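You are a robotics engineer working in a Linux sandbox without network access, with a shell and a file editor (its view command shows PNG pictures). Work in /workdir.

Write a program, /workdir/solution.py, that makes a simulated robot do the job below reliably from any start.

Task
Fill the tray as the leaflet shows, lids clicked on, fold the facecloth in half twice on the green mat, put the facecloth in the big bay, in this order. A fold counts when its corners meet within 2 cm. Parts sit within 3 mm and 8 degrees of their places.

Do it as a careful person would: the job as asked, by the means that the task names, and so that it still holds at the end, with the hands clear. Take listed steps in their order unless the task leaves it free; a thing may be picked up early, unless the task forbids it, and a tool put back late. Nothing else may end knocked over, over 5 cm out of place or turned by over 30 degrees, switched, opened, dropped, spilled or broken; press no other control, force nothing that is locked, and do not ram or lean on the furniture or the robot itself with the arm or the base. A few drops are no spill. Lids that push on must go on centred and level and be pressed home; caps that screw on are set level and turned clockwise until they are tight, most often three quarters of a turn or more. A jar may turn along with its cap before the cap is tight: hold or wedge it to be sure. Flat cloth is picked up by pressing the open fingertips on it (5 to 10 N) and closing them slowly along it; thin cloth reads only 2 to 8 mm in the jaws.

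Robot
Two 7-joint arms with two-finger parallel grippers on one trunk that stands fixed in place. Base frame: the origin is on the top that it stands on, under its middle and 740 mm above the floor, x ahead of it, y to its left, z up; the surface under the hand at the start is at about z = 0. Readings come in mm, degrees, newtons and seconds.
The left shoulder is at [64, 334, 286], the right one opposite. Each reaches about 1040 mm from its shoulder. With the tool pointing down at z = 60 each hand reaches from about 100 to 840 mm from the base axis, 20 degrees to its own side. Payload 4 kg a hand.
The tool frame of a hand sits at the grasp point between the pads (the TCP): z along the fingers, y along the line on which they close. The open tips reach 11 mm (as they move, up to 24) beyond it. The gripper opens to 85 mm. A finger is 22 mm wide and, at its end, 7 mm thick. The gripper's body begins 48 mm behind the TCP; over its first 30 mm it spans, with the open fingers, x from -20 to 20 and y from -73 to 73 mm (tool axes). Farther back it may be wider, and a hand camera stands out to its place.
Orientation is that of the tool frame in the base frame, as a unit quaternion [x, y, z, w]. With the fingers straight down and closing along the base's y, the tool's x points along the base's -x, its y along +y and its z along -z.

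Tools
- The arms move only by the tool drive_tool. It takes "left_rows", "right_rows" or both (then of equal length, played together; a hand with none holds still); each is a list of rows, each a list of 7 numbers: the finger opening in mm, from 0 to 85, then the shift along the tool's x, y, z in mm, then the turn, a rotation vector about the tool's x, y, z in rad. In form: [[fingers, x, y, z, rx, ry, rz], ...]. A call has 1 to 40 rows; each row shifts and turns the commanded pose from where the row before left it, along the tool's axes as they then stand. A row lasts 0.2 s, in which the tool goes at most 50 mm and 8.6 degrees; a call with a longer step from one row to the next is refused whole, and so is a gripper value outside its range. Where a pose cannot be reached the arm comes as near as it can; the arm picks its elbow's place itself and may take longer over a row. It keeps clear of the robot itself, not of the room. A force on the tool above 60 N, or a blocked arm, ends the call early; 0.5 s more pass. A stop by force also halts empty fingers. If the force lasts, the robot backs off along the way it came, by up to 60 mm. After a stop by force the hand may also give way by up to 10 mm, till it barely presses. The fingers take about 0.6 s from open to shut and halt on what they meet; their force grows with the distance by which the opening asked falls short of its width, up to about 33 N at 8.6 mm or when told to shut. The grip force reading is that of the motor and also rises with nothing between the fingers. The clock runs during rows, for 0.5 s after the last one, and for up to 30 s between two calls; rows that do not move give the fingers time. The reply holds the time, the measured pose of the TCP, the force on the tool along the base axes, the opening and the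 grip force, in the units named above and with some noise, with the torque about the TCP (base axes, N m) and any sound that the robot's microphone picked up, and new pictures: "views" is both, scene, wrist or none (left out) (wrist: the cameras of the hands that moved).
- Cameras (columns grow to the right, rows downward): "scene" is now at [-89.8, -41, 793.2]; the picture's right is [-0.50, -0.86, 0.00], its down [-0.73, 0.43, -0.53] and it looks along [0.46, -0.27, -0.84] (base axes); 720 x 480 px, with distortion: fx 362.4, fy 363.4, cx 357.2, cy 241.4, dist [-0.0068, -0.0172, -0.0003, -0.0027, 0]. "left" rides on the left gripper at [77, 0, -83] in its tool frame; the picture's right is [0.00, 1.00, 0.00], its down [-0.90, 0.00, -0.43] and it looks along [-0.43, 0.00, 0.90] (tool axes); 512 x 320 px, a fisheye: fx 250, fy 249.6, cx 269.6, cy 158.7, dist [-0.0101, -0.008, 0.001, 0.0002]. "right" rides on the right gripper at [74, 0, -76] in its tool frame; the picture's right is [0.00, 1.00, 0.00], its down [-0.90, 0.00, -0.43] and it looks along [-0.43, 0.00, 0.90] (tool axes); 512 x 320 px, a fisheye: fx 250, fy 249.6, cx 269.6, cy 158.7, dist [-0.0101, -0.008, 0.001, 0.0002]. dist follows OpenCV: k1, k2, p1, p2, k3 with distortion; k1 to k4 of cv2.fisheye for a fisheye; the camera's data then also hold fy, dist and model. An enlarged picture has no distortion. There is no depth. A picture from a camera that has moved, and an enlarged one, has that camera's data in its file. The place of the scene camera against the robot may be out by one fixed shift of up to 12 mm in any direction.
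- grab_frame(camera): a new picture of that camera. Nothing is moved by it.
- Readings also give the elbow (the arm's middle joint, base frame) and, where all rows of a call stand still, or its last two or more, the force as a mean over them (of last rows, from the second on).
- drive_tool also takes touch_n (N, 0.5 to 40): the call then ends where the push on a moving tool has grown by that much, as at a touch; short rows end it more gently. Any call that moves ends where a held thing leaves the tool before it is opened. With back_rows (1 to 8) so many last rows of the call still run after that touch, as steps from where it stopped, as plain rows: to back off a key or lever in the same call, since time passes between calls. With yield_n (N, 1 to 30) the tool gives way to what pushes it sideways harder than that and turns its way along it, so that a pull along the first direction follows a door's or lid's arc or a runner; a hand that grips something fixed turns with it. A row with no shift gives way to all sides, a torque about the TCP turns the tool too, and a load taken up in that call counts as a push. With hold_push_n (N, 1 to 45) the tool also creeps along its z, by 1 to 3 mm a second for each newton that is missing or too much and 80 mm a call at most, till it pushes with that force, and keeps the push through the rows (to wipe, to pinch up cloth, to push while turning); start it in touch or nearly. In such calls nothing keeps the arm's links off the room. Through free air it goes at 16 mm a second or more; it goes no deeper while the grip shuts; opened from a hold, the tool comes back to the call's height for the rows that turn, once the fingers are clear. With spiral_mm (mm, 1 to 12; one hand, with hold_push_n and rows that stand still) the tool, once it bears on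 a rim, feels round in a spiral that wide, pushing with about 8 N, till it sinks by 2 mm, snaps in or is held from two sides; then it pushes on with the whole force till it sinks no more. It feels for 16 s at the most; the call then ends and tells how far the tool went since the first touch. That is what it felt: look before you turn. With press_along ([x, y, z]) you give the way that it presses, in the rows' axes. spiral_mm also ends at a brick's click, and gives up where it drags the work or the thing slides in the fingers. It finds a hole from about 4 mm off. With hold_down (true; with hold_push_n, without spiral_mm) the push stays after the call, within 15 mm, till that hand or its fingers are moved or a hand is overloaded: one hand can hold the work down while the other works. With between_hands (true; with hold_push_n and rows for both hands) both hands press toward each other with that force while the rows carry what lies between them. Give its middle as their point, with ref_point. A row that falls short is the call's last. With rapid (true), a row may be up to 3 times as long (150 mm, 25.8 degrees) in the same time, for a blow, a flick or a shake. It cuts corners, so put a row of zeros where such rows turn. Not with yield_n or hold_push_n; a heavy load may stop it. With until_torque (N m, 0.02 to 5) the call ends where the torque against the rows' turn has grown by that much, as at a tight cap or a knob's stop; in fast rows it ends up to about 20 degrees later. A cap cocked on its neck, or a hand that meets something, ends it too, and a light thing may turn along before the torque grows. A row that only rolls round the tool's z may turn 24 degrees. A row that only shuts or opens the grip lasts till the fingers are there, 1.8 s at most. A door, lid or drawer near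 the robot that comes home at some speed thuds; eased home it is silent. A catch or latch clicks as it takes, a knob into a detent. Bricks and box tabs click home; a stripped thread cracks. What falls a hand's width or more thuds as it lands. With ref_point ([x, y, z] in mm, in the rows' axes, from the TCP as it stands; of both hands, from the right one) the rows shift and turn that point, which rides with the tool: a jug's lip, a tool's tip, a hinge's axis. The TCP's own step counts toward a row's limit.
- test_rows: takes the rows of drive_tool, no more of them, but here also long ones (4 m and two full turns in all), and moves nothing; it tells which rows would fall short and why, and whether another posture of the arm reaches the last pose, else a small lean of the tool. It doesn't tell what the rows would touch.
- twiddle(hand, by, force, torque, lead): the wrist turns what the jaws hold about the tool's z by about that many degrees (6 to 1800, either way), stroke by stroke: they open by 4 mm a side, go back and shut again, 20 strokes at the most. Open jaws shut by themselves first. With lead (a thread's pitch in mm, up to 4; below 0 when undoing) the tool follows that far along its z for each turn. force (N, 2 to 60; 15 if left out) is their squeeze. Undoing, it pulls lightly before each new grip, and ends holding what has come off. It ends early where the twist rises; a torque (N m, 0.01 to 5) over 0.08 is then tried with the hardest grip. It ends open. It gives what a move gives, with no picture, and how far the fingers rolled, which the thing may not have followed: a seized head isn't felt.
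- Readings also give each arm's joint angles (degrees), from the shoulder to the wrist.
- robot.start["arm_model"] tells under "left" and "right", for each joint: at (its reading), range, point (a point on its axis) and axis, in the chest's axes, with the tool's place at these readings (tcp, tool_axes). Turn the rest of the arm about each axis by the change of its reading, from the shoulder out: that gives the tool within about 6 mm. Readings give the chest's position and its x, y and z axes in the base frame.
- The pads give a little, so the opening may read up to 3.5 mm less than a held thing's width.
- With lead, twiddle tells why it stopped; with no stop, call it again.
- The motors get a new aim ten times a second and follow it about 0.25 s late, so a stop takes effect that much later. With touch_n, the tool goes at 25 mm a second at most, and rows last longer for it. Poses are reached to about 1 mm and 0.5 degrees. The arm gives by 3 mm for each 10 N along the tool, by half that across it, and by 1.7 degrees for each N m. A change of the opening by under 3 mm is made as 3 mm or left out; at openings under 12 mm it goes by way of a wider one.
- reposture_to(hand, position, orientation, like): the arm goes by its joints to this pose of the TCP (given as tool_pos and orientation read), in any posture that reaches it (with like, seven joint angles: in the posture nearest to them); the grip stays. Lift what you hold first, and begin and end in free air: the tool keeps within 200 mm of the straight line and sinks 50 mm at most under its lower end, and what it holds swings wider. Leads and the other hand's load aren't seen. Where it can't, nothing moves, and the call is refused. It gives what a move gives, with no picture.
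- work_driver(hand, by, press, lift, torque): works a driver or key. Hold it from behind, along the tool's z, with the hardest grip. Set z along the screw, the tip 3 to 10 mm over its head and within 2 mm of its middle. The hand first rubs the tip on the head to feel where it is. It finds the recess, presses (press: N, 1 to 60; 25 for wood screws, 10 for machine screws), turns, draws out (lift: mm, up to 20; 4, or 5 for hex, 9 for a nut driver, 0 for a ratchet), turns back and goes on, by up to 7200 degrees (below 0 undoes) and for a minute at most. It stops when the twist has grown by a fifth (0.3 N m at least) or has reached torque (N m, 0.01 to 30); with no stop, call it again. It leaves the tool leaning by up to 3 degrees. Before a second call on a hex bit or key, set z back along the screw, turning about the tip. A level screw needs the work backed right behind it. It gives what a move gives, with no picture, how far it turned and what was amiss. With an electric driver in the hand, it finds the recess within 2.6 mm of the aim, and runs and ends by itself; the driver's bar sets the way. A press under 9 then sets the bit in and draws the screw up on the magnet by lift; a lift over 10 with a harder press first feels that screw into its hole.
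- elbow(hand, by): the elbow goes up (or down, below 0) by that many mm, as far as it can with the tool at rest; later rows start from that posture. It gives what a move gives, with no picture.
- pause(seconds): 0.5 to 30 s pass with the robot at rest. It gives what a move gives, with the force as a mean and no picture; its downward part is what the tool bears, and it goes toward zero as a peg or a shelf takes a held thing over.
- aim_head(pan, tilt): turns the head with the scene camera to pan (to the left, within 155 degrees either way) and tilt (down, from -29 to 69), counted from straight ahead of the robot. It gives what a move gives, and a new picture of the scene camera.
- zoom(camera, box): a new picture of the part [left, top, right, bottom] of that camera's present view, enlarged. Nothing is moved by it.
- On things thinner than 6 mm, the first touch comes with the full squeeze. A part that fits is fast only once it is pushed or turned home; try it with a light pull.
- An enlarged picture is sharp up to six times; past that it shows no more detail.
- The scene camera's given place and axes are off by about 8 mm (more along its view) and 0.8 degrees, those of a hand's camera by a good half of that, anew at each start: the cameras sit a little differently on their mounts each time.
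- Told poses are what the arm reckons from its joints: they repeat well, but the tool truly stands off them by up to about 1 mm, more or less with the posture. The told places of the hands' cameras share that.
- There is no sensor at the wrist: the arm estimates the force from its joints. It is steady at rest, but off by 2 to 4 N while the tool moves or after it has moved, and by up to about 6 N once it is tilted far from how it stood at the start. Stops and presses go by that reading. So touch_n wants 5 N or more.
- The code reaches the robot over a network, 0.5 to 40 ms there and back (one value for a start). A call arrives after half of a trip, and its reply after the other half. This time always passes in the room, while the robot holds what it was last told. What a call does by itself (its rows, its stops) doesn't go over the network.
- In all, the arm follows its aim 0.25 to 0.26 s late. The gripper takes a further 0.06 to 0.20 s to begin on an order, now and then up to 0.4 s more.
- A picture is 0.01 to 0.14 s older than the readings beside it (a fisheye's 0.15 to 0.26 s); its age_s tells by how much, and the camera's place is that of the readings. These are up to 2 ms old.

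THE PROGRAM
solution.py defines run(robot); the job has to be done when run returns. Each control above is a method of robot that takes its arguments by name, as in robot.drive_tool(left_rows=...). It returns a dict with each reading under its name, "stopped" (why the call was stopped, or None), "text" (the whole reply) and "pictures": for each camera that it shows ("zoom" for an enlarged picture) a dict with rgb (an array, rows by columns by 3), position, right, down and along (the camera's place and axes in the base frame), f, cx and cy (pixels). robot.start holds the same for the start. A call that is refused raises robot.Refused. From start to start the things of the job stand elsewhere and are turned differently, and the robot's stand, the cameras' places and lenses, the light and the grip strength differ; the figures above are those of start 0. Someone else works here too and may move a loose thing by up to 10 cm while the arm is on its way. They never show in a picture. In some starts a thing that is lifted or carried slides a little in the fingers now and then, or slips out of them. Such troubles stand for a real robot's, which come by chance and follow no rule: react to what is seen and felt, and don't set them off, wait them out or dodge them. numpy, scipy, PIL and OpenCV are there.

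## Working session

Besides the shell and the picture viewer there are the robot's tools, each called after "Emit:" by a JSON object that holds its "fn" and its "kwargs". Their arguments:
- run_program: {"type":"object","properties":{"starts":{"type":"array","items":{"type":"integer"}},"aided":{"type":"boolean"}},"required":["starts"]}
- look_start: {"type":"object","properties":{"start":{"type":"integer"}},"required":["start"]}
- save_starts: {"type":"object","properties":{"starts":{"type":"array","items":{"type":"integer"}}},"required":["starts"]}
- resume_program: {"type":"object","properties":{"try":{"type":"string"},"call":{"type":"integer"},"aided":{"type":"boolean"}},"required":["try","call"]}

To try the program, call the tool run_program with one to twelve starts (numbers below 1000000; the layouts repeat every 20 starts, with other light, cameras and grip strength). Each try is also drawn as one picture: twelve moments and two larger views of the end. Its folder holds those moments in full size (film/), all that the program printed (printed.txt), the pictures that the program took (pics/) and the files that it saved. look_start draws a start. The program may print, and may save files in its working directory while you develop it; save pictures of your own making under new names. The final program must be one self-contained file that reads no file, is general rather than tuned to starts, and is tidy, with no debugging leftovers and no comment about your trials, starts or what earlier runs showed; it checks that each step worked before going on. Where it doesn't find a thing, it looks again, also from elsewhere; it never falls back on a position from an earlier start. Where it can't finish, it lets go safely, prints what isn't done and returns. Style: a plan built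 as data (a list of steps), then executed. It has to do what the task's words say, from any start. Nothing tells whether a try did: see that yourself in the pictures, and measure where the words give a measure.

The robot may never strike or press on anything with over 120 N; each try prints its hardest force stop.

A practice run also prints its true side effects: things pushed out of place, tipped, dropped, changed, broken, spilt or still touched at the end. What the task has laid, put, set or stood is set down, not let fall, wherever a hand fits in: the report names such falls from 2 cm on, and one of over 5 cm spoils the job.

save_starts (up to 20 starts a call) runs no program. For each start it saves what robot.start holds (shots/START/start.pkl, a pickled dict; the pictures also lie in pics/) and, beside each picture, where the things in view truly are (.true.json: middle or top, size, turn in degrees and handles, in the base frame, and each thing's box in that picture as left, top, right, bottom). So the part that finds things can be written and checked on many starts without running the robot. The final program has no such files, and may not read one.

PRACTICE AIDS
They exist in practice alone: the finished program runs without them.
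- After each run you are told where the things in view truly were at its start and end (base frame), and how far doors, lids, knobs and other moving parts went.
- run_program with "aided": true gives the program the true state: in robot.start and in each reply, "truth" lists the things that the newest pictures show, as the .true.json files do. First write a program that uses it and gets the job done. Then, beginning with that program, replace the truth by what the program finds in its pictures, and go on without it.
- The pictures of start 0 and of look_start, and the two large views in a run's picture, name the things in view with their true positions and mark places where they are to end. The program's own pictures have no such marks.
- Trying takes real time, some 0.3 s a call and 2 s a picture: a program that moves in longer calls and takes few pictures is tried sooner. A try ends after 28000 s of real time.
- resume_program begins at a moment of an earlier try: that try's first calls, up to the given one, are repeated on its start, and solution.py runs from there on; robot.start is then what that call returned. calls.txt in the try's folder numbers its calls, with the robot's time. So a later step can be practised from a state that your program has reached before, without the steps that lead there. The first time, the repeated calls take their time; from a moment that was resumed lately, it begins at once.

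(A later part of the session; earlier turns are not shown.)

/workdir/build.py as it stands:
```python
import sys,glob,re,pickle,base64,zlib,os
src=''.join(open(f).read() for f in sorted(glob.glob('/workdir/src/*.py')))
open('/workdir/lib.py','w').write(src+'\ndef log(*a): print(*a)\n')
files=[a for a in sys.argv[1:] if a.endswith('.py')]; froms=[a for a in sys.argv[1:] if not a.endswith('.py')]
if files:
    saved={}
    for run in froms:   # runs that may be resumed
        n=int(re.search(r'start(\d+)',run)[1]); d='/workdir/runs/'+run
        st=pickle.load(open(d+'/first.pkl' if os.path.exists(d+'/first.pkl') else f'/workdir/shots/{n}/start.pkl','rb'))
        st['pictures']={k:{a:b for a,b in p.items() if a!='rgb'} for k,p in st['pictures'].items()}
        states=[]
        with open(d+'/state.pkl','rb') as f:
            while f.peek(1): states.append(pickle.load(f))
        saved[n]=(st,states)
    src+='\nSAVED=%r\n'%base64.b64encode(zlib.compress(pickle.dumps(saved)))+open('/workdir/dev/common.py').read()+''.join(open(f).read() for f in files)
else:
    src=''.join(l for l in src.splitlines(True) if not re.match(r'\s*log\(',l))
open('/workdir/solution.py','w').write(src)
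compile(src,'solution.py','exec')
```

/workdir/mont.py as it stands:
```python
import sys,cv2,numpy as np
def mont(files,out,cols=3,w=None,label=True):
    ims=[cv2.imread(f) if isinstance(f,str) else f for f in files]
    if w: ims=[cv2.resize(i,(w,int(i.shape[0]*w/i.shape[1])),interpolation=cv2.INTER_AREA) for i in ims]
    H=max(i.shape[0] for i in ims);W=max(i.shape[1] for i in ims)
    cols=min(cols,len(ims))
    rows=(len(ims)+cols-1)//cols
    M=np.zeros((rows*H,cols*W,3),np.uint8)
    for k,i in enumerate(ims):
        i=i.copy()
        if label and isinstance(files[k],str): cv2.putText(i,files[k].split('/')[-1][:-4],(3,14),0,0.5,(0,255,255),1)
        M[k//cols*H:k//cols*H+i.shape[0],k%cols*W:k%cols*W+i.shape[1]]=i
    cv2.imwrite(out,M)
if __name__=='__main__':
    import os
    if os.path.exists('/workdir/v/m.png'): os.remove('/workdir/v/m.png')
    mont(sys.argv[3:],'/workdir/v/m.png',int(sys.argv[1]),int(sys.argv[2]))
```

```bash
cd /workdir && cat dev/common.py dev/e9.py dev/e10.py dev/e7.py dev/e6.py; tail -30 runs/023_start2/log.txt
```

```text
# ---- dev only
import re,pickle,time,traceback
np.set_printoptions(precision=1,suppress=True,linewidth=200)
def log(*a):
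    with open('log.txt','a') as f: print(re.sub(r'(?<=\S) +',' ',' '.join(str(round(x,2) if isinstance(x,float) else x) for x in a)).replace('[ ','[').replace(' ]',']'),file=f)
def uv(u,v,z=0): return np.array([(u+v)*.70711,(v-u)*.70711,z])
def touv(p): p=np.asarray(p,float); return np.stack([(p[...,0]-p[...,1])*.70711,(p[...,0]+p[...,1])*.70711,p[...,2]],-1)
NCALL=[0]; CAP=[1e9]; T0=time.time()
_call=Rig.call
def _dcall(self,name,**a):
    NCALL[0]+=1
    if time.time()-T0>CAP[0]: raise TimeoutError
    r=_call(self,name,**a)
    if r['stopped'] and 'as much as was asked' not in r['stopped']: log('  STOP',NCALL[0],r['stopped'])
    for k in r:
        if k not in ('stopped','text','t','truth','pictures','chest position','chest axes','head pan, tilt') and not k.startswith(('left_','right_')) and 'joints allow' not in k and 'so far' not in k and 'stopped in' not in k and 'as much as was asked' not in str(r[k]) and name not in ('test_rows','zoom','grab_frame'): log('  #',NCALL[0],k,':',r[k])
    return r
Rig.call=_dcall
_look=Hand.look
def _dlook(self,*a,**k):
    v=_look(self,*a,**k); v.n=NCALL[0]
    with open('views.pkl','ab') as f:
        pickle.dump(dict(n=v.n,side=self.side,f=v.f,middle=v.middle,told_eye=v.told_eye,told_axes=v.told_axes,mount=v.mount.copy(),table_tint=v.table_tint.copy(),tool=(v.tool.at,v.tool.axes),opening=v.opening,other=[(h.pose.at,h.pose.axes,h.width,h.camera.at) for h in (self.rig.left,self.rig.right) if h is not self][0],truth=self.rig.readings.get('truth'),args=a,tag=TAG[0]),f)
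    return v
Hand.look=_dlook
TAG=['']
def truth(rig,n):
    for t in rig.readings.get('truth') or []:
        if t['name']==n: return t
def tcloth(rig,tag=''):
    t=truth(rig,'facecloth')
    if t: log('  cloth',tag,NCALL[0],rig.readings['t'],touv(t['own_corners']).round().astype(int).tolist(),t['lies_open'],t['top_z'],'w',rig.left.width,rig.right.width)
    return t and np.array(t['own_corners'])
import os
START=int(os.getcwd().split('start')[-1].split('_')[0]) if 'start' in os.getcwd() else -1
def off(a,b): return 'd%s r%s'%(a.at-b.at,np.degrees(Rotation.from_matrix(a.axes@b.axes.T).as_rotvec()))
def terr(rig,thing,pose):
    t=truth(rig,thing.name)
    if not t: return 'TRUE ?'
    return 'TRUE%s yaw %.0f tilt %s/%.0f'%(pose@thing.shape.middle-(t.get('centre') or t['top']),wrap(pose.yaw-t['yaw'],thing.period or 1e-3),t.get('tilt'),pose.tilt)
def save(bench,tag):
    r=bench.rig
    with open('state.pkl','ab') as f: pickle.dump(dict(tag=tag,n=NCALL[0],carriers={a.name:b.name for a,b in bench.carriers.items()},t=r.readings['t'],poses={k.name:(p.at,p.axes) for k,p in bench.poses.items()},hands=[(h.mount,h.table_tint,h.fingers) for h in (r.left,r.right)]),f)
def cloth_truth(bench):
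    t=truth(bench.rig,'facecloth')
    if not t: return 'n%d'%NCALL[0]
    c=bench.poses[MAT].inverse@np.array(t['own_corners']); D=np.linalg.norm(c-np.roll(c,-1,0),axis=1)
    g=' '.join('%s%d:%.0f'%(h.side[0],np.argmin(d),d.min()) for h in (bench.rig.left,bench.rig.right) if h.fingers==0 for d in [np.linalg.norm(c-fingertips(bench,h),axis=1)])
    return 'n%d T%s D%s open %s top %s %s'%(NCALL[0],str(c.round().astype(int).tolist()).replace(' ',''),D.round().astype(int),t['lies_open'],t['top_z'],g)
def show_spread(bench,s):
    return 'area %.2f '%(s.area/9e4)+' '.join('(%.0f,%.0f|%.1f)'%(*t.at[:2],t.squareness) for t in s.tips)+' '+cloth_truth(bench)

def begin(robot):
    """A bench for a fresh or a resumed try."""
    import base64,zlib,types
    if robot.start['t']<0.5:
        first=dict(robot.start); first['pictures']={k:{a:b for a,b in p.items() if a!='rgb'} for k,p in first['pictures'].items()}
        pickle.dump(first,open('first.pkl','wb')); return Bench(Rig(robot))
    first,states=pickle.loads(zlib.decompress(base64.b64decode(SAVED)))[START]
    pickle.dump(first,open('first.pkl','wb'))
    for p in first['pictures'].values(): p['rgb']=np.random.randint(0,255,(320,512,3)).astype(np.uint8)
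    rig=Rig(types.SimpleNamespace(start=first)); rig.robot=robot; rig.readings.update(robot.start); bench=Bench(rig)
    states=[s for s in states if s['t']<=robot.start['t']+.01]; st=states[-1]
    with open('state.pkl','ab') as f:
        for s in states: pickle.dump(s,f)
    ALL={t.name:t for t in globals().values() if isinstance(t,Thing)}
    bench.poses.update({ALL[k]:Pose(*v) for k,v in st['poses'].items()}); bench.carriers={ALL[a]:ALL[b] for a,b in st.get('carriers',{}).items()}
    for h,(m,t,f) in zip((rig.left,rig.right),st['hands']): h.mount[:]=m; h.table_tint[:]=t; h.fingers=0.0 if h.width<10 else min(h.width,85.0)
    log('RESUMED',st['tag'],st['t'],robot.start['t'],os.getcwd())
    return bench
def true_scene(bench):
    bench.poses[MAT]=standing(173,-251,0,-45); bench.poses[TRAY]=standing(400,-484,0,-45)

def peek(bench,point,radius,name=''):
    """scene zoom round a point of the mat's frame"""
    rig=bench.rig; c=pickle.load(open('first.pkl','rb'))['pictures']['scene']
    L=(bench.poses[MAT]@point-c['position'])@camera_axes(c); m=L[:2]/L[2]*c['f']+[c['cx'],c['cy']]; h=max(c['f']*radius/L[2],20)
    m=np.clip(m,[1.5*h,h],[720-1.5*h,480-h])
    im=rig.call('zoom',camera='scene',box=[int(v) for v in (m[0]-1.5*h,m[1]-h,m[0]+1.5*h,m[1]+h)])['pictures']['zoom']['rgb']
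    with open('views.pkl','ab') as f: pickle.dump(dict(side='scene'),f)
    cv2.imwrite('p%03d%s.png'%(NCALL[0],name),np.asarray(im,np.uint8)[:,:,::-1])
def snap(bench,hand,point,radius,name=''):
    v=hand.look(bench.poses[MAT]@point,radius); cv2.imwrite('p%03d%s.png'%(NCALL[0],name),v.rgb[:,:,::-1]); return v
def take_hem(bench):
    rig=bench.rig; hands=L,R=rig.left,rig.right
    corners=Spread(bench,[L.look()]).hem(); log('corners',[c.at for c in corners],cloth_truth(bench))
    for hand, corner, side in zip(hands, corners, (-1, 1)):
        way = heading(corner.inward) + side * 45
        pinch(bench, hand, corner.at + toward(way) * 14 + toward(way - side * 90) * 16, [way, way - side * 20],44)
    global span; span=norm(fingertips(bench,L)-fingertips(bench,R))+2; log('span',span)
    ways=side_by_side(rig,span,[(150,310),(200,300),(200,262)])
    lead(bench,{h:[at_height(fingertips(bench,h),150),*w] for h,w in ways.items()},(0,0),170)
span=297-34
def fold1(bench,spread):
    rig=bench.rig; hands=L,R=rig.left,rig.right
    ends=spread.hem(); snap(bench,L,(20,50,0),220)
    hem=standing(*(ends[0].at+ends[1].at)/2,heading(ends[1].at-ends[0].at)); log('hem',hem.at,hem.yaw,NCALL)
    for h,side in zip(hands,(-1,1)): pinch(bench,h,hem@[side*115,-148.5-22,0],[hem.yaw+90],44)
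    span=norm(fingertips(bench,L)-fingertips(bench,R))+1; peek(bench,(20,50,20),140,'pinch')
    ways=side_by_side(rig,span,[(80,190),(195,175),(195,145)])
    lead(bench,{h:[at_height(fingertips(bench,h),80),*w] for h,w in ways.items()},(0,0),170); peek(bench,(20,180,80),140,'hang')
    lead(bench,side_by_side(rig,span,[(120,108),(15,14)]),(0,0),150)
    let_go(*hands); log('free',cloth_truth(bench))
    peek(bench,(20,80,20),110,'free')
    park(bench,R); spread=watch_cloth(bench,L,6); lies_folded(spread,(300,150)); snap(bench,L,(20,80,0),190)
    return spread
def fold2(bench,spread):
    rig=bench.rig; hands=L,R=rig.left,rig.right
    box,size=spread.box(); park(bench,L)
    pinch(bench,R,box@[-2+26,4,0],[box.yaw+180],52); f=facing_of(bench,R)
    lead(bench,{R:box@[(-10,8,90),(-40,8,165),(-70,8,150)]},[f],CARRYING); peek(bench,box@[-70,0,80],110,'drape')
    lead(bench,{R:box@[(-10,8,115),(50,8,65),(105,8,14)]},[f],CARRYING)
    let_go(R); log('free',cloth_truth(bench)); peek(bench,box@[50,0,30],90,'free')
    park(bench,R); spread=watch_cloth(bench,L,10); lies_folded(spread,(150,150)); snap(bench,L,box@(50,0,0),120)
    return spread
def stow(bench,spread):
    rig=bench.rig; hands=L,R=rig.left,rig.right
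    box,size=spread.box(); park(bench,L)
    pinch(bench,R,box@[size[0]/2+8,8,0],[box.yaw+180],46,12); f=facing_of(bench,R); snap(bench,R,fingertips(bench,R),70)
    bay=bench.poses[MAT].inverse@bench.poses[TRAY]@standing(0,63,8)
    lead(bench,{R:box@[(30,8,70),(0,8,175)]},[f],CARRYING); peek(bench,box@[0,0,100],110,'hang')
    lead(bench,{R:bay@[(-90,8,175),(-55,8,140),(-20,8,90),(45,8,14)]},[90],CARRYING); snap(bench,R,bay.at,120)
    R.set_fingers(40,rows=4); R.shift(UP*150); log('free',cloth_truth(bench)); snap(bench,R,bay.at,130)
def run(robot):
    bench=begin(robot); rig=bench.rig; hands=L,R=rig.left,rig.right
    TAG[0]='first_fold'
    try:
        take_hem(bench); lead(bench,side_by_side(rig,span,[(80,190),(-10,90)]),(0,0),180); let_go(*hands); park(bench,R); watch_cloth(bench,L); save(bench,'hem')
        take_hem(bench)
        lead(bench,side_by_side(rig,span,[(100,215),(-10,105),(-40,55)]),(0,0),180); let_go(*hands); park(bench,R); spread=watch_cloth(bench,L); save(bench,'flat')
        stow(bench,fold2(bench,fold1(bench,spread)))
    except Exception: log(traceback.format_exc()[-400:])
    log('END',NCALL,bench.rig.readings['t'],time.time()-T0)
def take_hem(bench):
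    rig=bench.rig; hands=L,R=rig.left,rig.right
    corners=Spread(bench,[L.look()]).hem(); log('corners',[c.at for c in corners],cloth_truth(bench))
    for hand, corner, side in zip(hands, corners, (-1, 1)):
        way = heading(corner.inward) + side * 45
        pinch(bench, hand, corner.at + toward(way) * 14 + toward(way - side * 90) * 16, [way, way - side * 20],44)
    global span; span=norm(fingertips(bench,L)-fingertips(bench,R))+2; log('span',span)
    ways=side_by_side(rig,span,[(150,310),(200,300),(200,262)])
    lead(bench,{h:[at_height(fingertips(bench,h),150),*w] for h,w in ways.items()},(0,0),170)
span=297-34
def fold1(bench,way):
    rig=bench.rig; hands=L,R=rig.left,rig.right
    lead(bench,side_by_side(rig,span,[(100,215),(-10,115)]),(0,0),180)
    ends=[]
    for hand,side in zip(hands,(-1,1)):
        expected=np.array([20+side*150,155,0])
        spread=Spread(bench,[hand.look(bench.poses[MAT]@(expected-[side*25,25,0]),120)])
        ends.append(spread.tip_near(expected))
    hem=standing(*(ends[0].at+ends[1].at)/2,heading(ends[1].at-ends[0].at)); log('hem',hem.at,hem.yaw,NCALL)
    lead(bench,{hand:hem@[(side*span/2,y,z) for y,z in way] for hand,side in zip(hands,(-1,1))},[hem.yaw]*2,CARRYING)
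    peek(bench,fingertips(bench,L)-UP*25,60,'over'); snap(bench,R,fingertips(bench,R)-UP*40,110)
    for h in hands: h.fingers=50.
    rig.drive({h:[[50]+[0]*6]*3 for h in hands})
    rig.move({h:[h.pose.raised(70)] for h in hands},STEADY); log('free',cloth_truth(bench))
    peek(bench,(20,80,20),110,'free')
    park(bench,R); spread=watch_cloth(bench,L,6); lies_folded(spread,(300,150)); snap(bench,L,(20,80,0),190)
    return spread
def run(robot):
    bench=begin(robot); rig=bench.rig; hands=L,R=rig.left,rig.right
    TAG[0]='first_fold'
    try:
        take_hem(bench); lead(bench,side_by_side(rig,span,[(80,190),(-10,90)]),(0,0),180); let_go(*hands); park(bench,R); watch_cloth(bench,L); save(bench,'hem')
        take_hem(bench); fold1(bench,[(-150,75),(-148,60)])
        take_hem(bench); fold1(bench,[(-125,90),(-90,65)]); park(bench,L); save(bench,'fold1')
    except Exception: log(traceback.format_exc()[-400:])
    log('END',NCALL,bench.rig.readings['t'],time.time()-T0)
RELEASE=(10,18)[START%2]; ACROSS=(0,25)[START//2%2]; STOW=START%3
CAP[0]=2400
def run(robot):
    bench=begin(robot)
    def do(f,*a):
        TAG[0]=f.__name__; r=f(bench,*a); log(f.__name__,NCALL[0],bench.rig.readings['t'],time.time()-T0); save(bench,f.__name__); return r
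    try:
        for f in (find_tray,find_leaflet,post_watcher): do(f)
        h=bench.rig.right; p=bench.poses[TRAY]@[30,0,264]; bench.travel(h,h.leaned(p,h.outward(p)))
        do(find_mat)
        do(stow_cloth,do(second_fold,do(first_fold)))
    except Exception: log(traceback.format_exc()[-400:])
    log('END',bench.rig.readings['t'],time.time()-T0)
def run(robot):
    bench=Bench(Rig(robot)); h=bench.rig.right; bad=[]
    try:
        for f in (find_tray,find_leaflet,find_parts,post_watcher):
            TAG[0]=f.__name__; f(bench); log(f.__name__,bench.rig.readings['t'],time.time()-T0)
        save(bench,'found')
        for s in SEATS:
            TAG[0]=s.part.name
            if s.base in bad: continue
            try: put_in_place(bench,s)
            except StepFailed as e: log('FAILED',e); bad.append(s.part)
            save(bench,s.part.name)
    except Exception: log(traceback.format_exc())
    log('END',bench.rig.readings['t'],time.time()-T0)
  led (9.7, 1) (6.8, 2) n8 T[[-130,191,50],[164,177,48],[153,200,265],[-118,201,267]] D[294 218 271 218] open 0.13 top 273.0 l3:10 r2:6
  led (9.7, 1) (6.8, 0) n9 T[[-129,114,3],[169,106,3],[153,-10,95],[-119,-10,96]] D[298 149 272 155] open 0.49 top 105.0 l3:9 r2:7
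  see area 0.58 (-129,-55|0.9) (-128,113|1.0) (171,110|0.8) (188,-6|0.0) (174,-73|0.8) n15 T[[-129,111,3],[170,107,3],[180,-15,7],[-116,-21,10]] D[299 122 296 133] open 0.6 top 26.0 
corners [array([-128.9, 113.5, 0.]), array([171.4, 109.8, 0.])] n16 T[[-129,111,3],[170,107,3],[180,-15,7],[-116,-21,10]] D[299 122 296 133] open 0.6 top 26.0 
  touch 1.7 3.1
  pinch left [-113.2 99.1] way -91 face -1 lean 0 z 3.2 w 4.4 n19 T[[-129,71,1],[163,110,3],[180,-14,7],[-116,-18,11]] D[295 125 296 91] open 0.54 top 25.0 l0:21
  touch 2.83 2.5
  pinch right [155. 96.1] way -91 face -1 lean 8 z 5.3 w 4.4 n22 T[[-129,71,2],[163,72,2],[180,-9,7],[-116,-18,11]] D[292 83 296 90] open 0.49 top 25.0 l0:21 r1:19
span 269.94
  led (4.0, 0) (4.0, 3) n23 T[[-132,205,247],[165,206,243],[165,169,9],[-129,188,9]] D[296 237 295 239] open 0.12 top 274.0 l0:23 r1:19
  led (4.0, 0) (4.0, 0) n24 T[[-129,-6,97],[164,-5,100],[167,170,4],[-129,167,3]] D[293 199 296 197] open 0.67 top 128.0 l0:23 r1:19
hem [19.2 169.8 0.] 1.34 [26]
  led (4.0, 1) (4.0, 1) n27 T[[-128,24,46],[165,32,44],[167,170,4],[-129,167,3]] D[294 144 296 150] open 0.67 top 74.0 l0:23 r1:19
free n31 T[[-128,32,9],[165,39,8],[167,170,4],[-129,167,3]] D[294 131 296 135] open 0.67 top 37.0 
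  see area 0.65 (-130,-29|0.9) (-129,169|0.9) (169,172|0.9) (180,26|0.0) (173,-24|0.9) n35 T[[-128,32,9],[165,39,8],[167,170,4],[-129,167,3]] D[294 131 296 135] open 0.67 top 37.0 
  box [22.3 73.3 0.] 0.83 [314.1 198.8] 0.93
corners [array([-129.1, 168.4, 0.]), array([170., 172., 0.])] n37 T[[-128,32,9],[165,39,8],[167,170,4],[-129,167,3]] D[294 131 296 135] open 0.67 top 37.0 
  touch 2.0 1.7
  pinch left [-113.1 154.4] way -90 face -0 lean 0 z 3.8 w 4.4 n40 T[[-127,36,9],[165,39,8],[161,172,4],[-128,128,3]] D[292 132 292 93] open 0.62 top 37.0 l3:22
  touch 2.16 2.8
  pinch right [153.7 158.4] way -91 face -1 lean 4 z 4.2 w 4.4 n43 T[[-128,35,9],[165,45,8],[161,135,2],[-128,128,3]] D[293 90 289 94] open 0.57 top 37.0 l3:22 r2:18
span 267.37
  led (4.0, 1) (4.4, 3) n44 T[[-137,184,9],[163,179,6],[162,206,243],[-130,205,245]] D[299 239 291 237] open 0.11 top 274.0 l3:23 r2:20
  led (4.0, 0) (4.4, 0) n45 T[[-134,165,3],[163,165,4],[162,-3,100],[-128,-7,97]] D[297 194 290 197] open 0.65 top 129.0 l3:23 r2:19
hem [15.6 167.7 0.] 0.48 [47]
  led (4.0, 0) (4.4, 0) n48 T[[-134,165,3],[163,165,4],[158,85,49],[-134,82,49]] D[297 92 292 95] open 0.57 top 78.0 l3:23 r2:19
free n52 T[[-134,165,3],[163,165,4],[162,127,9],[-132,124,9]] D[297 39 294 41] open 0.57 top 26.0 
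  see area 0.55 (-137,2|0.9) (-133,167|1.0) (165,167|1.0) (169,2|0.9) n56 T[[-134,165,3],[163,165,4],[162,127,9],[-132,124,9]] D[297 39 294 41] open 0.57 top 26.0 
  box [15. 85. 0.] 0.19 [308. 166.9] 0.96
END [58] 311.1 617.28
```

```bash
cd /workdir && cat src/e_bench.py
```

```text
# ---------------------------------------------------------------- what stands where

LOOKOUT_HEIGHT = 300.0
SEEN = 0.45
LOOSE_THINGS = (HOLDER, CASE, LID, BRUSH_CAP, TUBE, BALM, BALM_CAP, SOAP)


class Relief:
    """The height of what stands on the table, each thing widened by a margin."""
    CELL, ORIGIN, CELLS = 3.0, np.array([-400.0, -1200.0]), 600

    def __init__(self, bodies, margin):
        heights = np.zeros((self.CELLS, self.CELLS), np.float32)
        for shape, pose in bodies:
            for solid in shape.solids:
                cells = self.cells(pose @ solid.corners)
                window = tuple(slice(max(low - 1, 0), high + 1) for low, high in zip(cells.min(0), cells.max(0)))
                ground = np.insert(np.stack(np.mgrid[window], -1) * self.CELL + self.ORIGIN, 2, 0, -1)
                entry = solid.entry(pose.inverse @ ground, pose.inverse @ at_height(pose.at, 1e5), -self.CELL / 2)
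                heights[window] = np.maximum(heights[window], 1e5 * (1 - entry))
        self.heights = cv2.dilate(heights, disc(round(margin / self.CELL)))

    def cells(self, points):
        return np.clip(np.rint((points[..., :2] - self.ORIGIN) / self.CELL), 0, self.CELLS - 1).astype(int)

    def lift(self, points):
        """For each row of points, how far it must rise to be above everything."""
        cells = self.cells(points)
        return (self.heights[cells[..., 0], cells[..., 1]] - points[..., 2]).max(-1)


def plan_route(bench, hand, goal, load):
    """Poses that lead to the goal. A load goes round things rather than high over them, and keeps to the tray."""
    start, margin = hand.pose, 9 if load else 18
    relief = Relief(bench.others(MAT) + hand.other.bodies(), margin)
    cloud = [gripper_shape(round(opening)).crust for opening in {hand.width, max(hand.fingers, hand.width)}]
    cloud = np.vstack([*cloud, hand.wrist.crust[::2], *([load[1] @ load[0].shape.crust] if load else [])])
    shares = np.linspace(0, 1, 49)
    turns = [hand.between(start, goal)[0](share).axes for share in shares]
    vias = (start.at + goal.at) / 2 + grid(160, 80)
    if load:
        vias = np.vstack([vias[len(vias) // 2], bench.poses[TRAY] @ (grid(160, 40) * [1, 0.85, 0] + [100, -25, 0])])
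    vias[:, 2] = (start.at[2] + goal.at[2]) / 2
    tracks = []
    for via in vias:
        bend = np.clip(round(48 * norm(via - start.at) / (norm(via - start.at) + norm(goal.at - via) + 1e-6)), 1, 47)
        tracks.append(np.vstack([np.linspace(start.at, via, bend, endpoint=False), np.linspace(via, goal.at, 49 - bend)]))
    tracks = np.array(tracks)
    lifts = np.transpose([relief.lift(tracks[:, k, None] + cloud @ axes.T) for k, axes in enumerate(turns)]) + margin + 2
    routes = []
    for track, lift in zip(tracks, lifts if load else np.maximum(lifts, 0)):
        steps = np.r_[0, np.linalg.norm(np.diff(track[:, :2], axis=0), axis=1) + start.angle_to(goal) / 48]
        ramps = 1.5 * np.abs(steps.cumsum() - steps.cumsum()[:, None])
        track[:, 2] = (ndimage.maximum_filter1d(track[:, 2] + lift, 3) - ramps).max(1)
        climb = np.abs(np.diff(np.r_[start.at[2], track[:, 2], goal.at[2]])).sum()
        cost = steps.sum() + climb + 20 * max(track[:, 2].max() - max(420, start.at[2], goal.at[2]), 0)
        if load:
            beside_tray = np.any(np.abs(bench.poses[TRAY].inverse @ track)[:, :2] > [90, 150], 1)
            cost += steps @ ((track[:, 2] + (goal @ load[1]).at[2] - goal.at[2]).clip(0) * (1 + 2 * beside_tray)) / 15
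        routes.append((cost, track))
    routes = [[Pose(*entry) for entry in zip(track, turns)] for _, track in sorted(routes, key=lambda r: r[0])[:12]]
    route = next((r for r in routes if all(hand.slack(hand.drawn_in(pose)) > -4 for pose in r[::4])), routes[0])
    return [hand.drawn_in(pose) for pose in thinned([start, *route, goal])[1:-1]] + [goal]


def thinned(poses, tolerance=2.0):
    """Leaves out the poses that lie on the straight way between their neighbours."""
    points = np.array([[*pose.at, 0] for pose in poses])
    points[1:, 3] = np.cumsum([a.angle_to(b) for a, b in itertools.pairwise(poses)])
    offsets, span = points - points[0], points[-1] - points[0]
    misses = np.linalg.norm(offsets - np.clip(offsets @ unit(span), 0, norm(span))[:, None] * unit(span), axis=1)
    if misses.max() < tolerance:
        return [poses[0], poses[-1]]
    return thinned(poses[:misses.argmax() + 1]) + thinned(poses[misses.argmax():])[1:]


class Bench:
    """The robot's knowledge of the table: the pose at which each thing was last seen."""

    def __init__(self, rig):
        self.rig = rig
        self.poses = {MAST: Pose(), ARM_FOOT: Pose(at_height(rig.right.shoulder, 0))}
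        self.carriers = {}

    def note(self, thing, pose):
        """Notes a new pose; what stands in the thing has gone along with it."""
        for rider, carrier in self.carriers.items():
            if carrier is thing:
                self.poses[rider] = pose @ self.poses[thing].inverse @ self.poses[rider]
        self.poses[thing] = pose

    def others(self, *without):
        return [(thing.shape, pose) for thing, pose in self.poses.items() if thing not in without]

    def gap(self, shape, pose, without=(), limit=25.0):
        for other in self.others(*without):
            limit = gap_between(shape, pose, *other, limit)
        return limit

    def hand_gap(self, hand, pose, opening, without=(), limit=25.0):
        gripper = gripper_shape(round(opening))
        for shape, spare in ((gripper, 0), (hand.wrist, 2)):
            limit = min(limit + spare, (pose @ shape.corners)[:, 2].min())
            limit = self.gap(shape, pose, without, limit) - spare
        return limit

    def travel(self, hand, goal, load=None, speed=FAST, rest=2):
        """Takes the hand to a pose past whatever stands between; `load` is a held thing with its pose in the hand."""
        return hand.move(*plan_route(self, hand, goal, load), speed=speed, rest=rest)

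    def look_from(self, hand, point, facing=None):
        self.travel(hand, hand.leaned(point, hand.outward(point) if facing is None else facing))
        return hand.look()

    def spot(self, views, thing, middle, reach, ways=None, needed=SEEN):
        """Searches the views for a thing and notes its pose; tells whether it was there."""
        tolerance = max(1.0, thing.shape.radius / 60)
        ways = ways or turned_ways(thing, Pose(), 0, thing.period)
        own = [thing, *(rider for rider, carrier in self.carriers.items() if carrier is thing)]
        likely = (pose for pose in search(views, thing, at_height(middle, 0), reach, ways)
                  if thing is MAT or self.gap(thing.shape, pose.raised(2), own, 0) > -3)
        poses = [refine(views, thing.shape, pose, 4 * tolerance) for pose in itertools.islice(likely, 5)]
        scores = [match(views, thing, pose, tolerance=tolerance, screens=self.others(*own))[0] for pose in poses]
        log('spot', thing.name, *['%.2f' % s for s in scores], poses and terr(self.rig, thing, poses[np.argmax(scores)]))
        if max(scores, default=0) < needed:
            return False
        self.note(thing, poses[np.argmax(scores)])
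        return True


def balance_colours(view, points):
    """Sets the camera's table tint from points of which most lie on the bare table."""
    pixels = view.project(points)
    values = sample(tints(view.rgb), pixels[view.frames(pixels)])
    for radius in (0.15, 0.08, 0.05):
        near = values[np.linalg.norm((values - view.table_tint) * [1, 1, 0.12], axis=1) < radius]
        if len(near) > 20:
            view.table_tint[:] = np.median(near, 0)
    view.memo.clear()


def calibrate(views, tray, tray_known=False):
    """Corrects the camera's mount on the tray; returns the tray's pose and how well the pictures support it."""
    mount, fits = views[0].mount, []
    for shape, depth in itertools.product((TRAY.shape, Shape(*RINGS)), (0, -9, 9)):
        mount[:] = [0, 0, depth, 0, 0, 0]
        pose, _ = fit_mount(views, shape, tray, (24, 16, 8), tray_known)
        fits.append((*fit_mount(views, TRAY.shape, pose, (6, 4, 3, 2, 1, 1), tray_known), mount.copy()))
    pose, support, mount[:] = max(fits, key=lambda fit: fit[1])
    return pose, support


def find_tray(bench):
    """Finds the tray, and corrects the right camera's mount on its seats."""
    hand = bench.rig.right
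    first = hand.outward(hand.pose.at)
    for swing in (0, 30, -30, 60, 90):
        view = bench.look_from(hand, at_height(hand.shoulder + toward(first + swing) * 430, LOOKOUT_HEIGHT + 30))
        if bench.spot([view], TRAY, view.on_level(view.middle, 0), 250):
            middle = bench.poses[TRAY].at
            view = bench.look_from(hand, middle + toward(hand.outward(middle)) * 50 + UP * (LOOKOUT_HEIGHT + 30))
            balance_colours(view, middle + grid(260, 12))
            if bench.spot([view], TRAY, middle, 150):
                break
    else:
        raise StepFailed("the tray was not found")
    for _ in range(3):
        seats, views = bench.poses[TRAY] @ [0, -100, 15], []
        for roll, height in ((0, 170), (100, 160), (95, 110), (0, 100), (-95, 110)):
            hand.move(Pose(seats + UP * height, hand_axes(hand.outward(seats) + roll)), rest=2)
            views.append(hand.look(seats, 115))
        bench.poses[TRAY], support = calibrate(views, bench.poses[TRAY])
        log('mount', hand.mount, support, bench.poses[TRAY].at, bench.poses[TRAY].yaw, hand.table_tint * 100)
        if support > 0.5:
            return
    raise StepFailed("the tray's seats could not be measured")


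def find_leaflet(bench):
    """Finds the leaflet, so that the hands keep clear of it."""
    hand, tray = bench.rig.right, bench.poses[TRAY]
    views, facing_tray = [], turned_ways(LEAFLET, Pose(), tray.yaw - 45, tray.yaw + 45)
    for gaze in (115, 70, 150, 35):
        away = tray.yaw + gaze + 180
        facing = hand.outward(tray.at) + np.clip(wrap(away - hand.outward(tray.at)), -120, 120)
        bench.travel(hand, Pose(tray @ [0, -40, LOOKOUT_HEIGHT], hand_axes(facing, 35, away)))
        views.append(hand.look())
        if len(views) > 1 and bench.spot(views, LEAFLET, tray @ [0, 330, 0], 130 * len(views), facing_tray, 0.36):
            return
    raise StepFailed("the leaflet was not found")


def post_watcher(bench):
    """Sets the left hand where its camera sees the tray's seats from the side, and corrects that camera's mount."""
    hand, tray = bench.rig.left, bench.poses[TRAY]
    seats = tray @ [0, -100, 20]
    gaze = hand.outward(seats)
    for point in ([-270, 120, 170], [-250, 100, 200]):
        bench.travel(hand, Pose(tray @ point, hand_axes(gaze - 120, -24, gaze)), rest=3)
        views = [hand.look(tray.at, 260), hand.look(seats, 125), hand.look(tray @ [55, -100, 20], 65)]
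        balance_colours(views[0], tray @ [260, 0, 0] + grid(150, 10))
        _, support = calibrate(views, tray, tray_known=True)
        log('watcher', hand.mount, support, hand.table_tint * 100, hand.reading('joint angles'))
        if support > 0.4:
            return
    raise StepFailed("the left camera could not be set on the tray")


def survey(bench, facing_change=0):
    hand, tray = bench.rig.right, bench.poses[TRAY]
    lookouts = [tray @ [x, y, LOOKOUT_HEIGHT] for x, y in ((150, 110), (330, 110), (330, -110), (150, -130))]
    return [bench.look_from(hand, point, hand.outward(point) + facing_change) for point in lookouts]


def note_holder(bench, views):
    """The holder's ring is at the end where the toothbrush stands."""
    ways = [bench.poses[HOLDER] @ standing(0, 0, 0, yaw) for yaw in (0, 180)]
    pose = max(ways, key=lambda way: match(views, BRUSH, way @ standing(0, -62, 8), grid(6, 2), 2).max())
    pose = refine(views, HOLDER.shape, pose, 5)
    bench.poses.update({HOLDER: pose, BRUSH: pose @ standing(0, -62, 8), COMB: pose @ standing(0, 27, 8, 90)})
    bench.carriers.update({BRUSH: HOLDER, COMB: HOLDER})


def find_parts(bench):
    middle = bench.poses[TRAY] @ [250, 20, 0]
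    for facing_change in (0, 70, -70):
        views = survey(bench, facing_change)
        missing = [thing for thing in LOOSE_THINGS
                   if thing not in bench.poses and not bench.spot(views, thing, middle, 270 + abs(facing_change))]
        if HOLDER in bench.poses and BRUSH not in bench.poses:
            note_holder(bench, views)
        if not missing:
            return
    raise StepFailed("not found: " + ", ".join(thing.name for thing in missing))


def find_again(bench, thing):
    """Looks for a thing that is no longer where it was seen: first around that place, then everywhere."""
    hand, last = bench.rig.right, bench.poses[thing].at
    bench.carriers.pop(thing, None)
    views = []
    for roll in (-70, 70):
        facing = hand.outward(last) + roll
        views.append(bench.look_from(hand, at_height(last + toward(facing) * 40, LOOKOUT_HEIGHT), facing))
    ways = [way for z in (0, 8) for way in turned_ways(thing, standing(0, 0, z), 0, thing.period)]
    if not bench.spot(views, thing, last, 170, ways) and not bench.spot(views + survey(bench), thing, last, 400, ways):
        raise StepFailed(f"the {thing.name} was not found again")


def has_left(bench, view, thing):
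    """Whether the view plainly shows the thing's noted place without it."""
    pose = bench.poses[thing]
    points = pose @ thing.shape.cloud[::5]
    screens = bench.others(thing, TRAY)
    shown = tally(view, open_pixels(view)[None], points[unscreened(view, points, screens), None])[1].sum() / len(points)
    return shown > 0.7 and match([view], thing, pose, grid(4, 2), 2, screens).max() < 0.3


def keep_track(bench, view):
    """Finds anew the loose things that this view shows to have been moved; tells whether there were any."""
    moved = [thing for thing in LOOSE_THINGS
             if thing in bench.poses and thing not in bench.carriers and has_left(bench, view, thing)]
    for thing in moved:
        log('  MOVED', thing.name, terr(bench.rig, thing, bench.poses[thing]))
        find_again(bench, thing)
    return bool(moved)
```

```bash
cd /workdir && sed -e 's/take_hem(bench); fold1(bench,\[(-150,75),(-148,60)\])/take_hem(bench); fold1(bench,[(-110,100),(-62,85)])/' -e 's/fold1(bench,\[(-125,90),(-90,65)\])/fold1(bench,[(-110,95),(-52,62)])/' dev/e10.py > dev/e11.py && tail -8 dev/e11.py && python3 build.py dev/e11.py 017_start2
```

```text
    bench=begin(robot); rig=bench.rig; hands=L,R=rig.left,rig.right
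    TAG[0]='first_fold'
    try:
        take_hem(bench); lead(bench,side_by_side(rig,span,[(80,190),(-10,90)]),(0,0),180); let_go(*hands); park(bench,R); watch_cloth(bench,L); save(bench,'hem')
        take_hem(bench); fold1(bench,[(-110,100),(-62,85)])
        take_hem(bench); fold1(bench,[(-110,95),(-52,62)]); park(bench,L); save(bench,'fold1')
    except Exception: log(traceback.format_exc()[-400:])
    log('END',NCALL,bench.rig.readings['t'],time.time()-T0)
```

Emit:
{"fn": "resume_program", "kwargs": {"try": "017_start2", "call": 73, "aided": true}}

```text
start 2: the program ran to its end; ended at 312 s after 58 calls; force stops 0; side effects: none; picture: runs/024_start2/film.png
truly, at the start (base frame, mm): soap case middle [435.0, -702.0, 10.0], turned -146.0 degrees; soap bar middle [595.0, -874.0, 12.0], turned -51.0 degrees; pocket comb middle [631.0, -599.0, 25.0], turned 48.0 degrees; toothbrush middle [572.0, -666.0, 68.0], turned -42.0 degrees; toothpaste tube middle [609.0, -502.0, 45.0], turned -21.0 degrees; balm stick middle [707.0, -724.0, 26.0], turned 53.0 degrees; soap case lid middle [552.0, -564.0, 11.0], turned -145.0 degrees; toothbrush cap middle [698.0, -651.0, 32.0], turned 70.0 degrees; balm cap middle [490.0, -610.0, 11.0], turned 170.0 degrees; facecloth middle [112.0, -214.0, 21.0], its own corners [[109.0, -142.0, 18.0], [152.0, -211.0, 2.0], [170.0, -147.0, 3.0], [-18.0, -282.0, 5.0]], 24% lying open; green mat top [173.0, -251.0, 0.0], turned -45.0 degrees; big bay top [444.0, -440.0, 8.0], turned -45.0 degrees; tray middle [400.0, -484.0, 17.0], turned -45.0 degrees; wash set leaflet middle [668.0, -296.0, 133.0], turned -46.0 degrees; brush holder middle [613.0, -619.0, 15.0], turned -42.0 degrees
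truly, at the end (base frame, mm): soap case middle [435.0, -702.0, 10.0], turned -146.0 degrees; soap bar middle [595.0, -874.0, 12.0], turned -51.0 degrees; pocket comb middle [631.0, -599.0, 25.0], turned 48.0 degrees; toothbrush middle [572.0, -666.0, 68.0], turned -42.0 degrees; toothpaste tube middle [609.0, -502.0, 45.0], turned -21.0 degrees; balm stick middle [707.0, -724.0, 26.0], turned 53.0 degrees; soap case lid middle [552.0, -564.0, 11.0], turned -145.0 degrees; toothbrush cap middle [698.0, -651.0, 32.0], turned 70.0 degrees; balm cap middle [490.0, -610.0, 11.0], turned 170.0 degrees; facecloth middle [176.0, -263.0, 12.0], its own corners [[37.0, -219.0, 20.0], [300.0, -335.0, 10.0], [316.0, -251.0, 3.0], [64.0, -171.0, 3.0]], 36% lying open; green mat top [173.0, -251.0, 0.0], turned -45.0 degrees; big bay top [444.0, -440.0, 8.0], turned -45.0 degrees; tray middle [400.0, -484.0, 17.0], turned -45.0 degrees; brush holder middle [613.0, -619.0, 15.0], turned -42.0 degrees; wash set leaflet middle [668.0, -296.0, 133.0], turned -46.0 degrees
```

```bash
cd /workdir && tail -24 runs/024_start2/log.txt | cut -c1-220; ls runs/024_start2/*.png; python3 mont.py 4 480 runs/024_start2/p0*.png
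```

```text
  touch 2.52 2.0
  pinch right [154.1 98.1] way -94 face -4 lean 12 z 4.0 w 3.5 n22 T[[-128,63,1],[159,96,4],[166,-10,9],[-129,-15,13]] D[289 106 295 79] open 0.52 top 27.0 l0:16 r1:40
span 269.43
  led (4.4, 0) (3.3, 2) n23 T[[-133,207,220],[162,213,222],[176,204,52],[-118,195,38]] D[295 171 295 183] open 0.11 top 273.0 l0:46 r1:41
  led (4.4, 0) (3.3, 1) n24 T[[-132,-1,75],[162,6,77],[177,115,3],[-121,120,3]] D[294 133 298 141] open 0.49 top 126.0 l0:44 r1:41
hem [27.8 120. 0.] -0.44 [26]
  led (4.4, 0) (3.3, 0) n27 T[[-126,57,43],[170,70,48],[177,119,3],[-120,118,3]] D[296 67 297 73] open 0.42 top 96.0 l0:46 r1:40
free n31 T[[-121,59,12],[177,66,9],[177,119,3],[-120,118,3]] D[298 54 297 59] open 0.42 top 25.0 
  see area 0.41 (-124,-3|0.8) (-123,121|0.5) (176,119|0.3) (185,1|0.8) n35 T[[-121,59,12],[177,66,9],[177,119,3],[-120,118,3]] D[298 54 297 59] open 0.42 top 25.0 
  box [29. 61.4 0.] 0.8 [311. 125.] 0.95
corners [array([-122.5, 120.4, 0.]), array([178., 118., 0.])] n37 T[[-121,59,12],[177,66,9],[177,119,3],[-120,118,3]] D[298 54 297 59] open 0.42 top 25.0 
  touch 7.0 2.4
  pinch left [-108.2 104.7] way -97 face -7 lean 0 z 8.5 w 11.7 n40 T[[-122,56,3],[170,73,9],[167,126,3],[-120,83,3]] D[293 53 290 28] open 0.39 top 28.0 l0:15
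  touch 6.53 4.1
  pinch right [162.9 103.] way -86 face 3 lean 8 z 7.4 w 6.4 n43 T[[-122,56,3],[168,63,7],[170,93,2],[-120,83,3]] D[290 31 290 28] open 0.37 top 29.0 l0:15 r1:3
span 277.62
  led (11.2, 1) (5.9, 2) n44 T[[-127,196,248],[163,199,260],[107,260,103],[-129,208,242]] D[290 178 278 14] open 0.25 top 279.0 l0:16 r1:4
  led (10.8, 0) (5.9, 0) n45 T[[-127,-14,102],[163,-11,115],[104,89,3],[-129,-2,95]] D[290 161 266 14] open 0.29 top 136.0 l0:16 r1:4
hem [1. 58.9 0.] 17.61 [47]
  led (10.8, 1) (5.9, 1) n48 T[[-117,-41,50],[153,54,62],[100,100,3],[-124,-33,39]] D[287 92 263 15] open 0.29 top 83.0 l0:15 r1:4
free n52 T[[-119,-75,20],[148,29,10],[100,100,3],[-134,-22,3]] D[288 86 264 58] open 0.36 top 30.0 
  see area 0.35 (-149,-29|0.7) (100,100|0.0) (138,83|0.0) (174,3|0.9) (-115,-105|0.8) n56 T[[-119,-75,20],[148,29,10],[100,100,3],[-134,-22,3]] D[288 86 264 58] open 0.36 top 30.0 
  box [13.3 -14.2 0.] 27.75 [312. 122.3] 0.82
END [58] 312.1 563.96
runs/024_start2/film.png
runs/024_start2/p028over.png
runs/024_start2/p029.png
runs/024_start2/p032free.png
runs/024_start2/p036.png
runs/024_start2/p049over.png
runs/024_start2/p050.png
runs/024_start2/p053free.png
runs/024_start2/p057.png
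```

View /workdir/v/m.png

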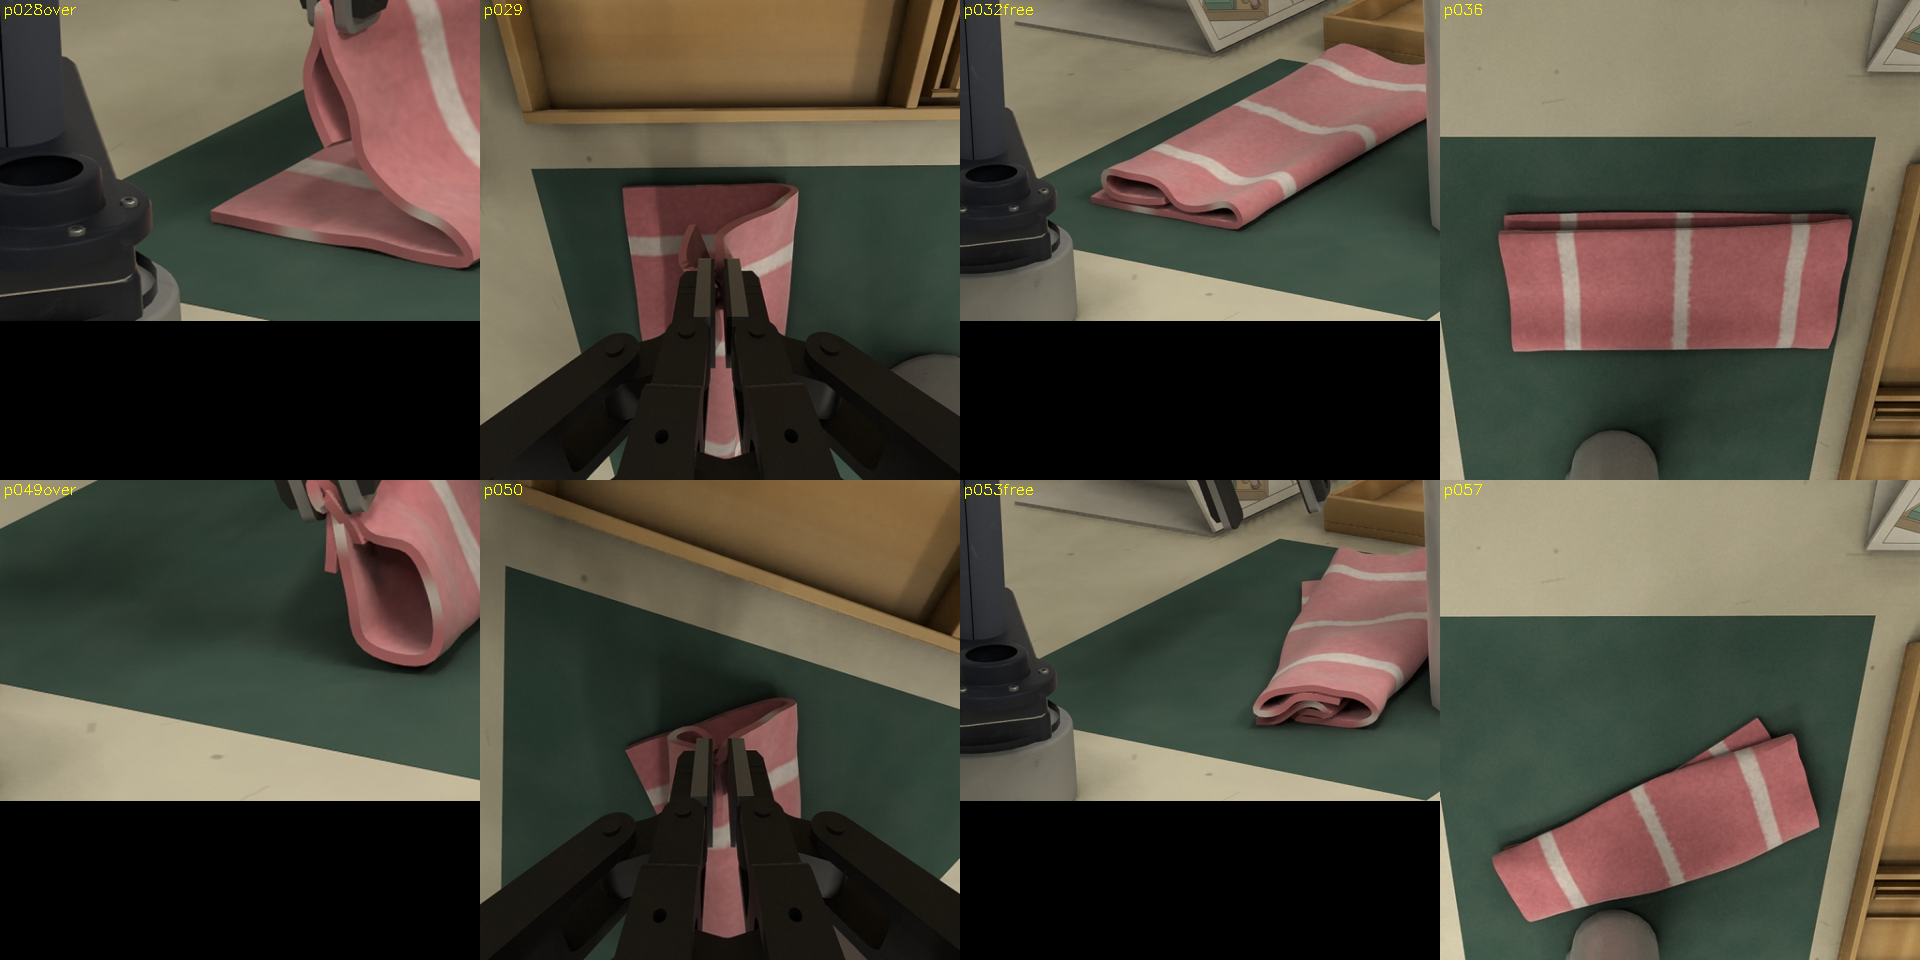

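```bash
cd /workdir && head -16 runs/024_start2/log.txt | cut -c1-220; echo; head -12 runs/023_start2/log.txt | cut -c1-220
```

```text
RESUMED find_mat 75.4 198.9 /workdir/runs/024_start2
corners [array([-144.9, 120.3, 0.]), array([159.5, 122.7, 0.])] n1 T[[-108,-50,9],[110,-140,14],[150,92,3],[-138,89,3]] D[236 236 288 142] open 0.7 top 53.0 
  touch 3.5 3.1
  pinch left [-127.4 108.2] way -84 face 7 lean 0 z 6.3 w 5.3 n4 T[[-113,-45,9],[113,-139,13],[148,95,3],[-130,67,6]] D[245 237 279 113] open 0.66 top 53.0 l3:9
  touch 4.82 6.2
  pinch right [142.1 110.6] way -96 face -6 lean 12 z 6.2 w 4.4 n7 T[[-114,-46,9],[130,-135,4],[139,66,1],[-130,67,7]] D[259 201 269 114] open 0.64 top 39.0 l3:9 r2:7
span 261.51
  led (5.3, 0) (4.0, 3) n8 T[[-132,174,54],[160,179,47],[160,208,215],[-120,201,261]] D[292 170 284 209] open 0.15 top 275.0 l3:9 r2:46
  led (5.3, 0) (4.0, 1) n9 T[[-132,91,3],[163,109,3],[161,1,48],[-120,-10,89]] D[295 118 285 133] open 0.47 top 105.0 l3:9 r2:46
  see area 0.57 (-131,-62|0.9) (-138,108|0.7) (171,111|0.4) (171,-53|0.9) n15 T[[-132,91,3],[163,109,3],[165,-14,9],[-127,-19,14]] D[295 124 292 111] open 0.56 top 28.0 
corners [array([-138.2, 108.1, 0.]), array([171., 111., 0.])] n16 T[[-132,91,3],[163,109,3],[165,-14,9],[-127,-19,14]] D[295 124 292 111] open 0.56 top 28.0 
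  touch 4.6 2.7
  pinch left [-120.8 96.] way -84 face 6 lean 0 z 4.6 w 4.4 n19 T[[-128,63,1],[160,112,3],[165,-14,9],[-129,-14,13]] D[292 127 294 79] open 0.53 top 27.0 l0:15
  touch 2.52 2.0
  pinch right [154.1 98.1] way -94 face -4 lean 12 z 4.0 w 3.5 n22 T[[-128,63,1],[159,96,4],[166,-10,9],[-129,-15,13]] D[289 106 295 79] open 0.52 top 27.0 l0:16 r1:40
span 269.43

RESUMED find_mat 75.4 198.9 /workdir/runs/023_start2
corners [array([-144.9, 120.3, 0.]), array([159.5, 122.7, 0.])] n1 T[[-108,-50,9],[110,-140,14],[150,92,3],[-138,89,3]] D[236 236 288 142] open 0.7 top 53.0 
  touch 3.5 3.2
  pinch left [-127.4 108.2] way -84 face 7 lean 0 z 6.2 w 10.3 n4 T[[-112,-46,9],[111,-140,14],[148,94,3],[-129,68,13]] D[242 237 279 115] open 0.66 top 53.0 l3:11
  touch 4.13 4.0
  pinch right [142.1 110.6] way -96 face -6 lean 12 z 6.0 w 6.8 n7 T[[-112,-46,9],[126,-135,9],[142,69,11],[-128,68,14]] D[254 205 270 115] open 0.63 top 47.0 l3:10 r2:6
span 260.9
  led (9.7, 1) (6.8, 2) n8 T[[-130,191,50],[164,177,48],[153,200,265],[-118,201,267]] D[294 218 271 218] open 0.13 top 273.0 l3:10 r2:6
  led (9.7, 1) (6.8, 0) n9 T[[-129,114,3],[169,106,3],[153,-10,95],[-119,-10,96]] D[298 149 272 155] open 0.49 top 105.0 l3:9 r2:7
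  see area 0.58 (-129,-55|0.9) (-128,113|1.0) (171,110|0.8) (188,-6|0.0) (174,-73|0.8) n15 T[[-129,111,3],[170,107,3],[180,-15,7],[-116,-21,10]] D[299 122 296 133] open 0.6 top 26.0 
corners [array([-128.9, 113.5, 0.]), array([171.4, 109.8, 0.])] n16 T[[-129,111,3],[170,107,3],[180,-15,7],[-116,-21,10]] D[299 122 296 133] open 0.6 top 26.0 
  touch 1.7 3.1
```

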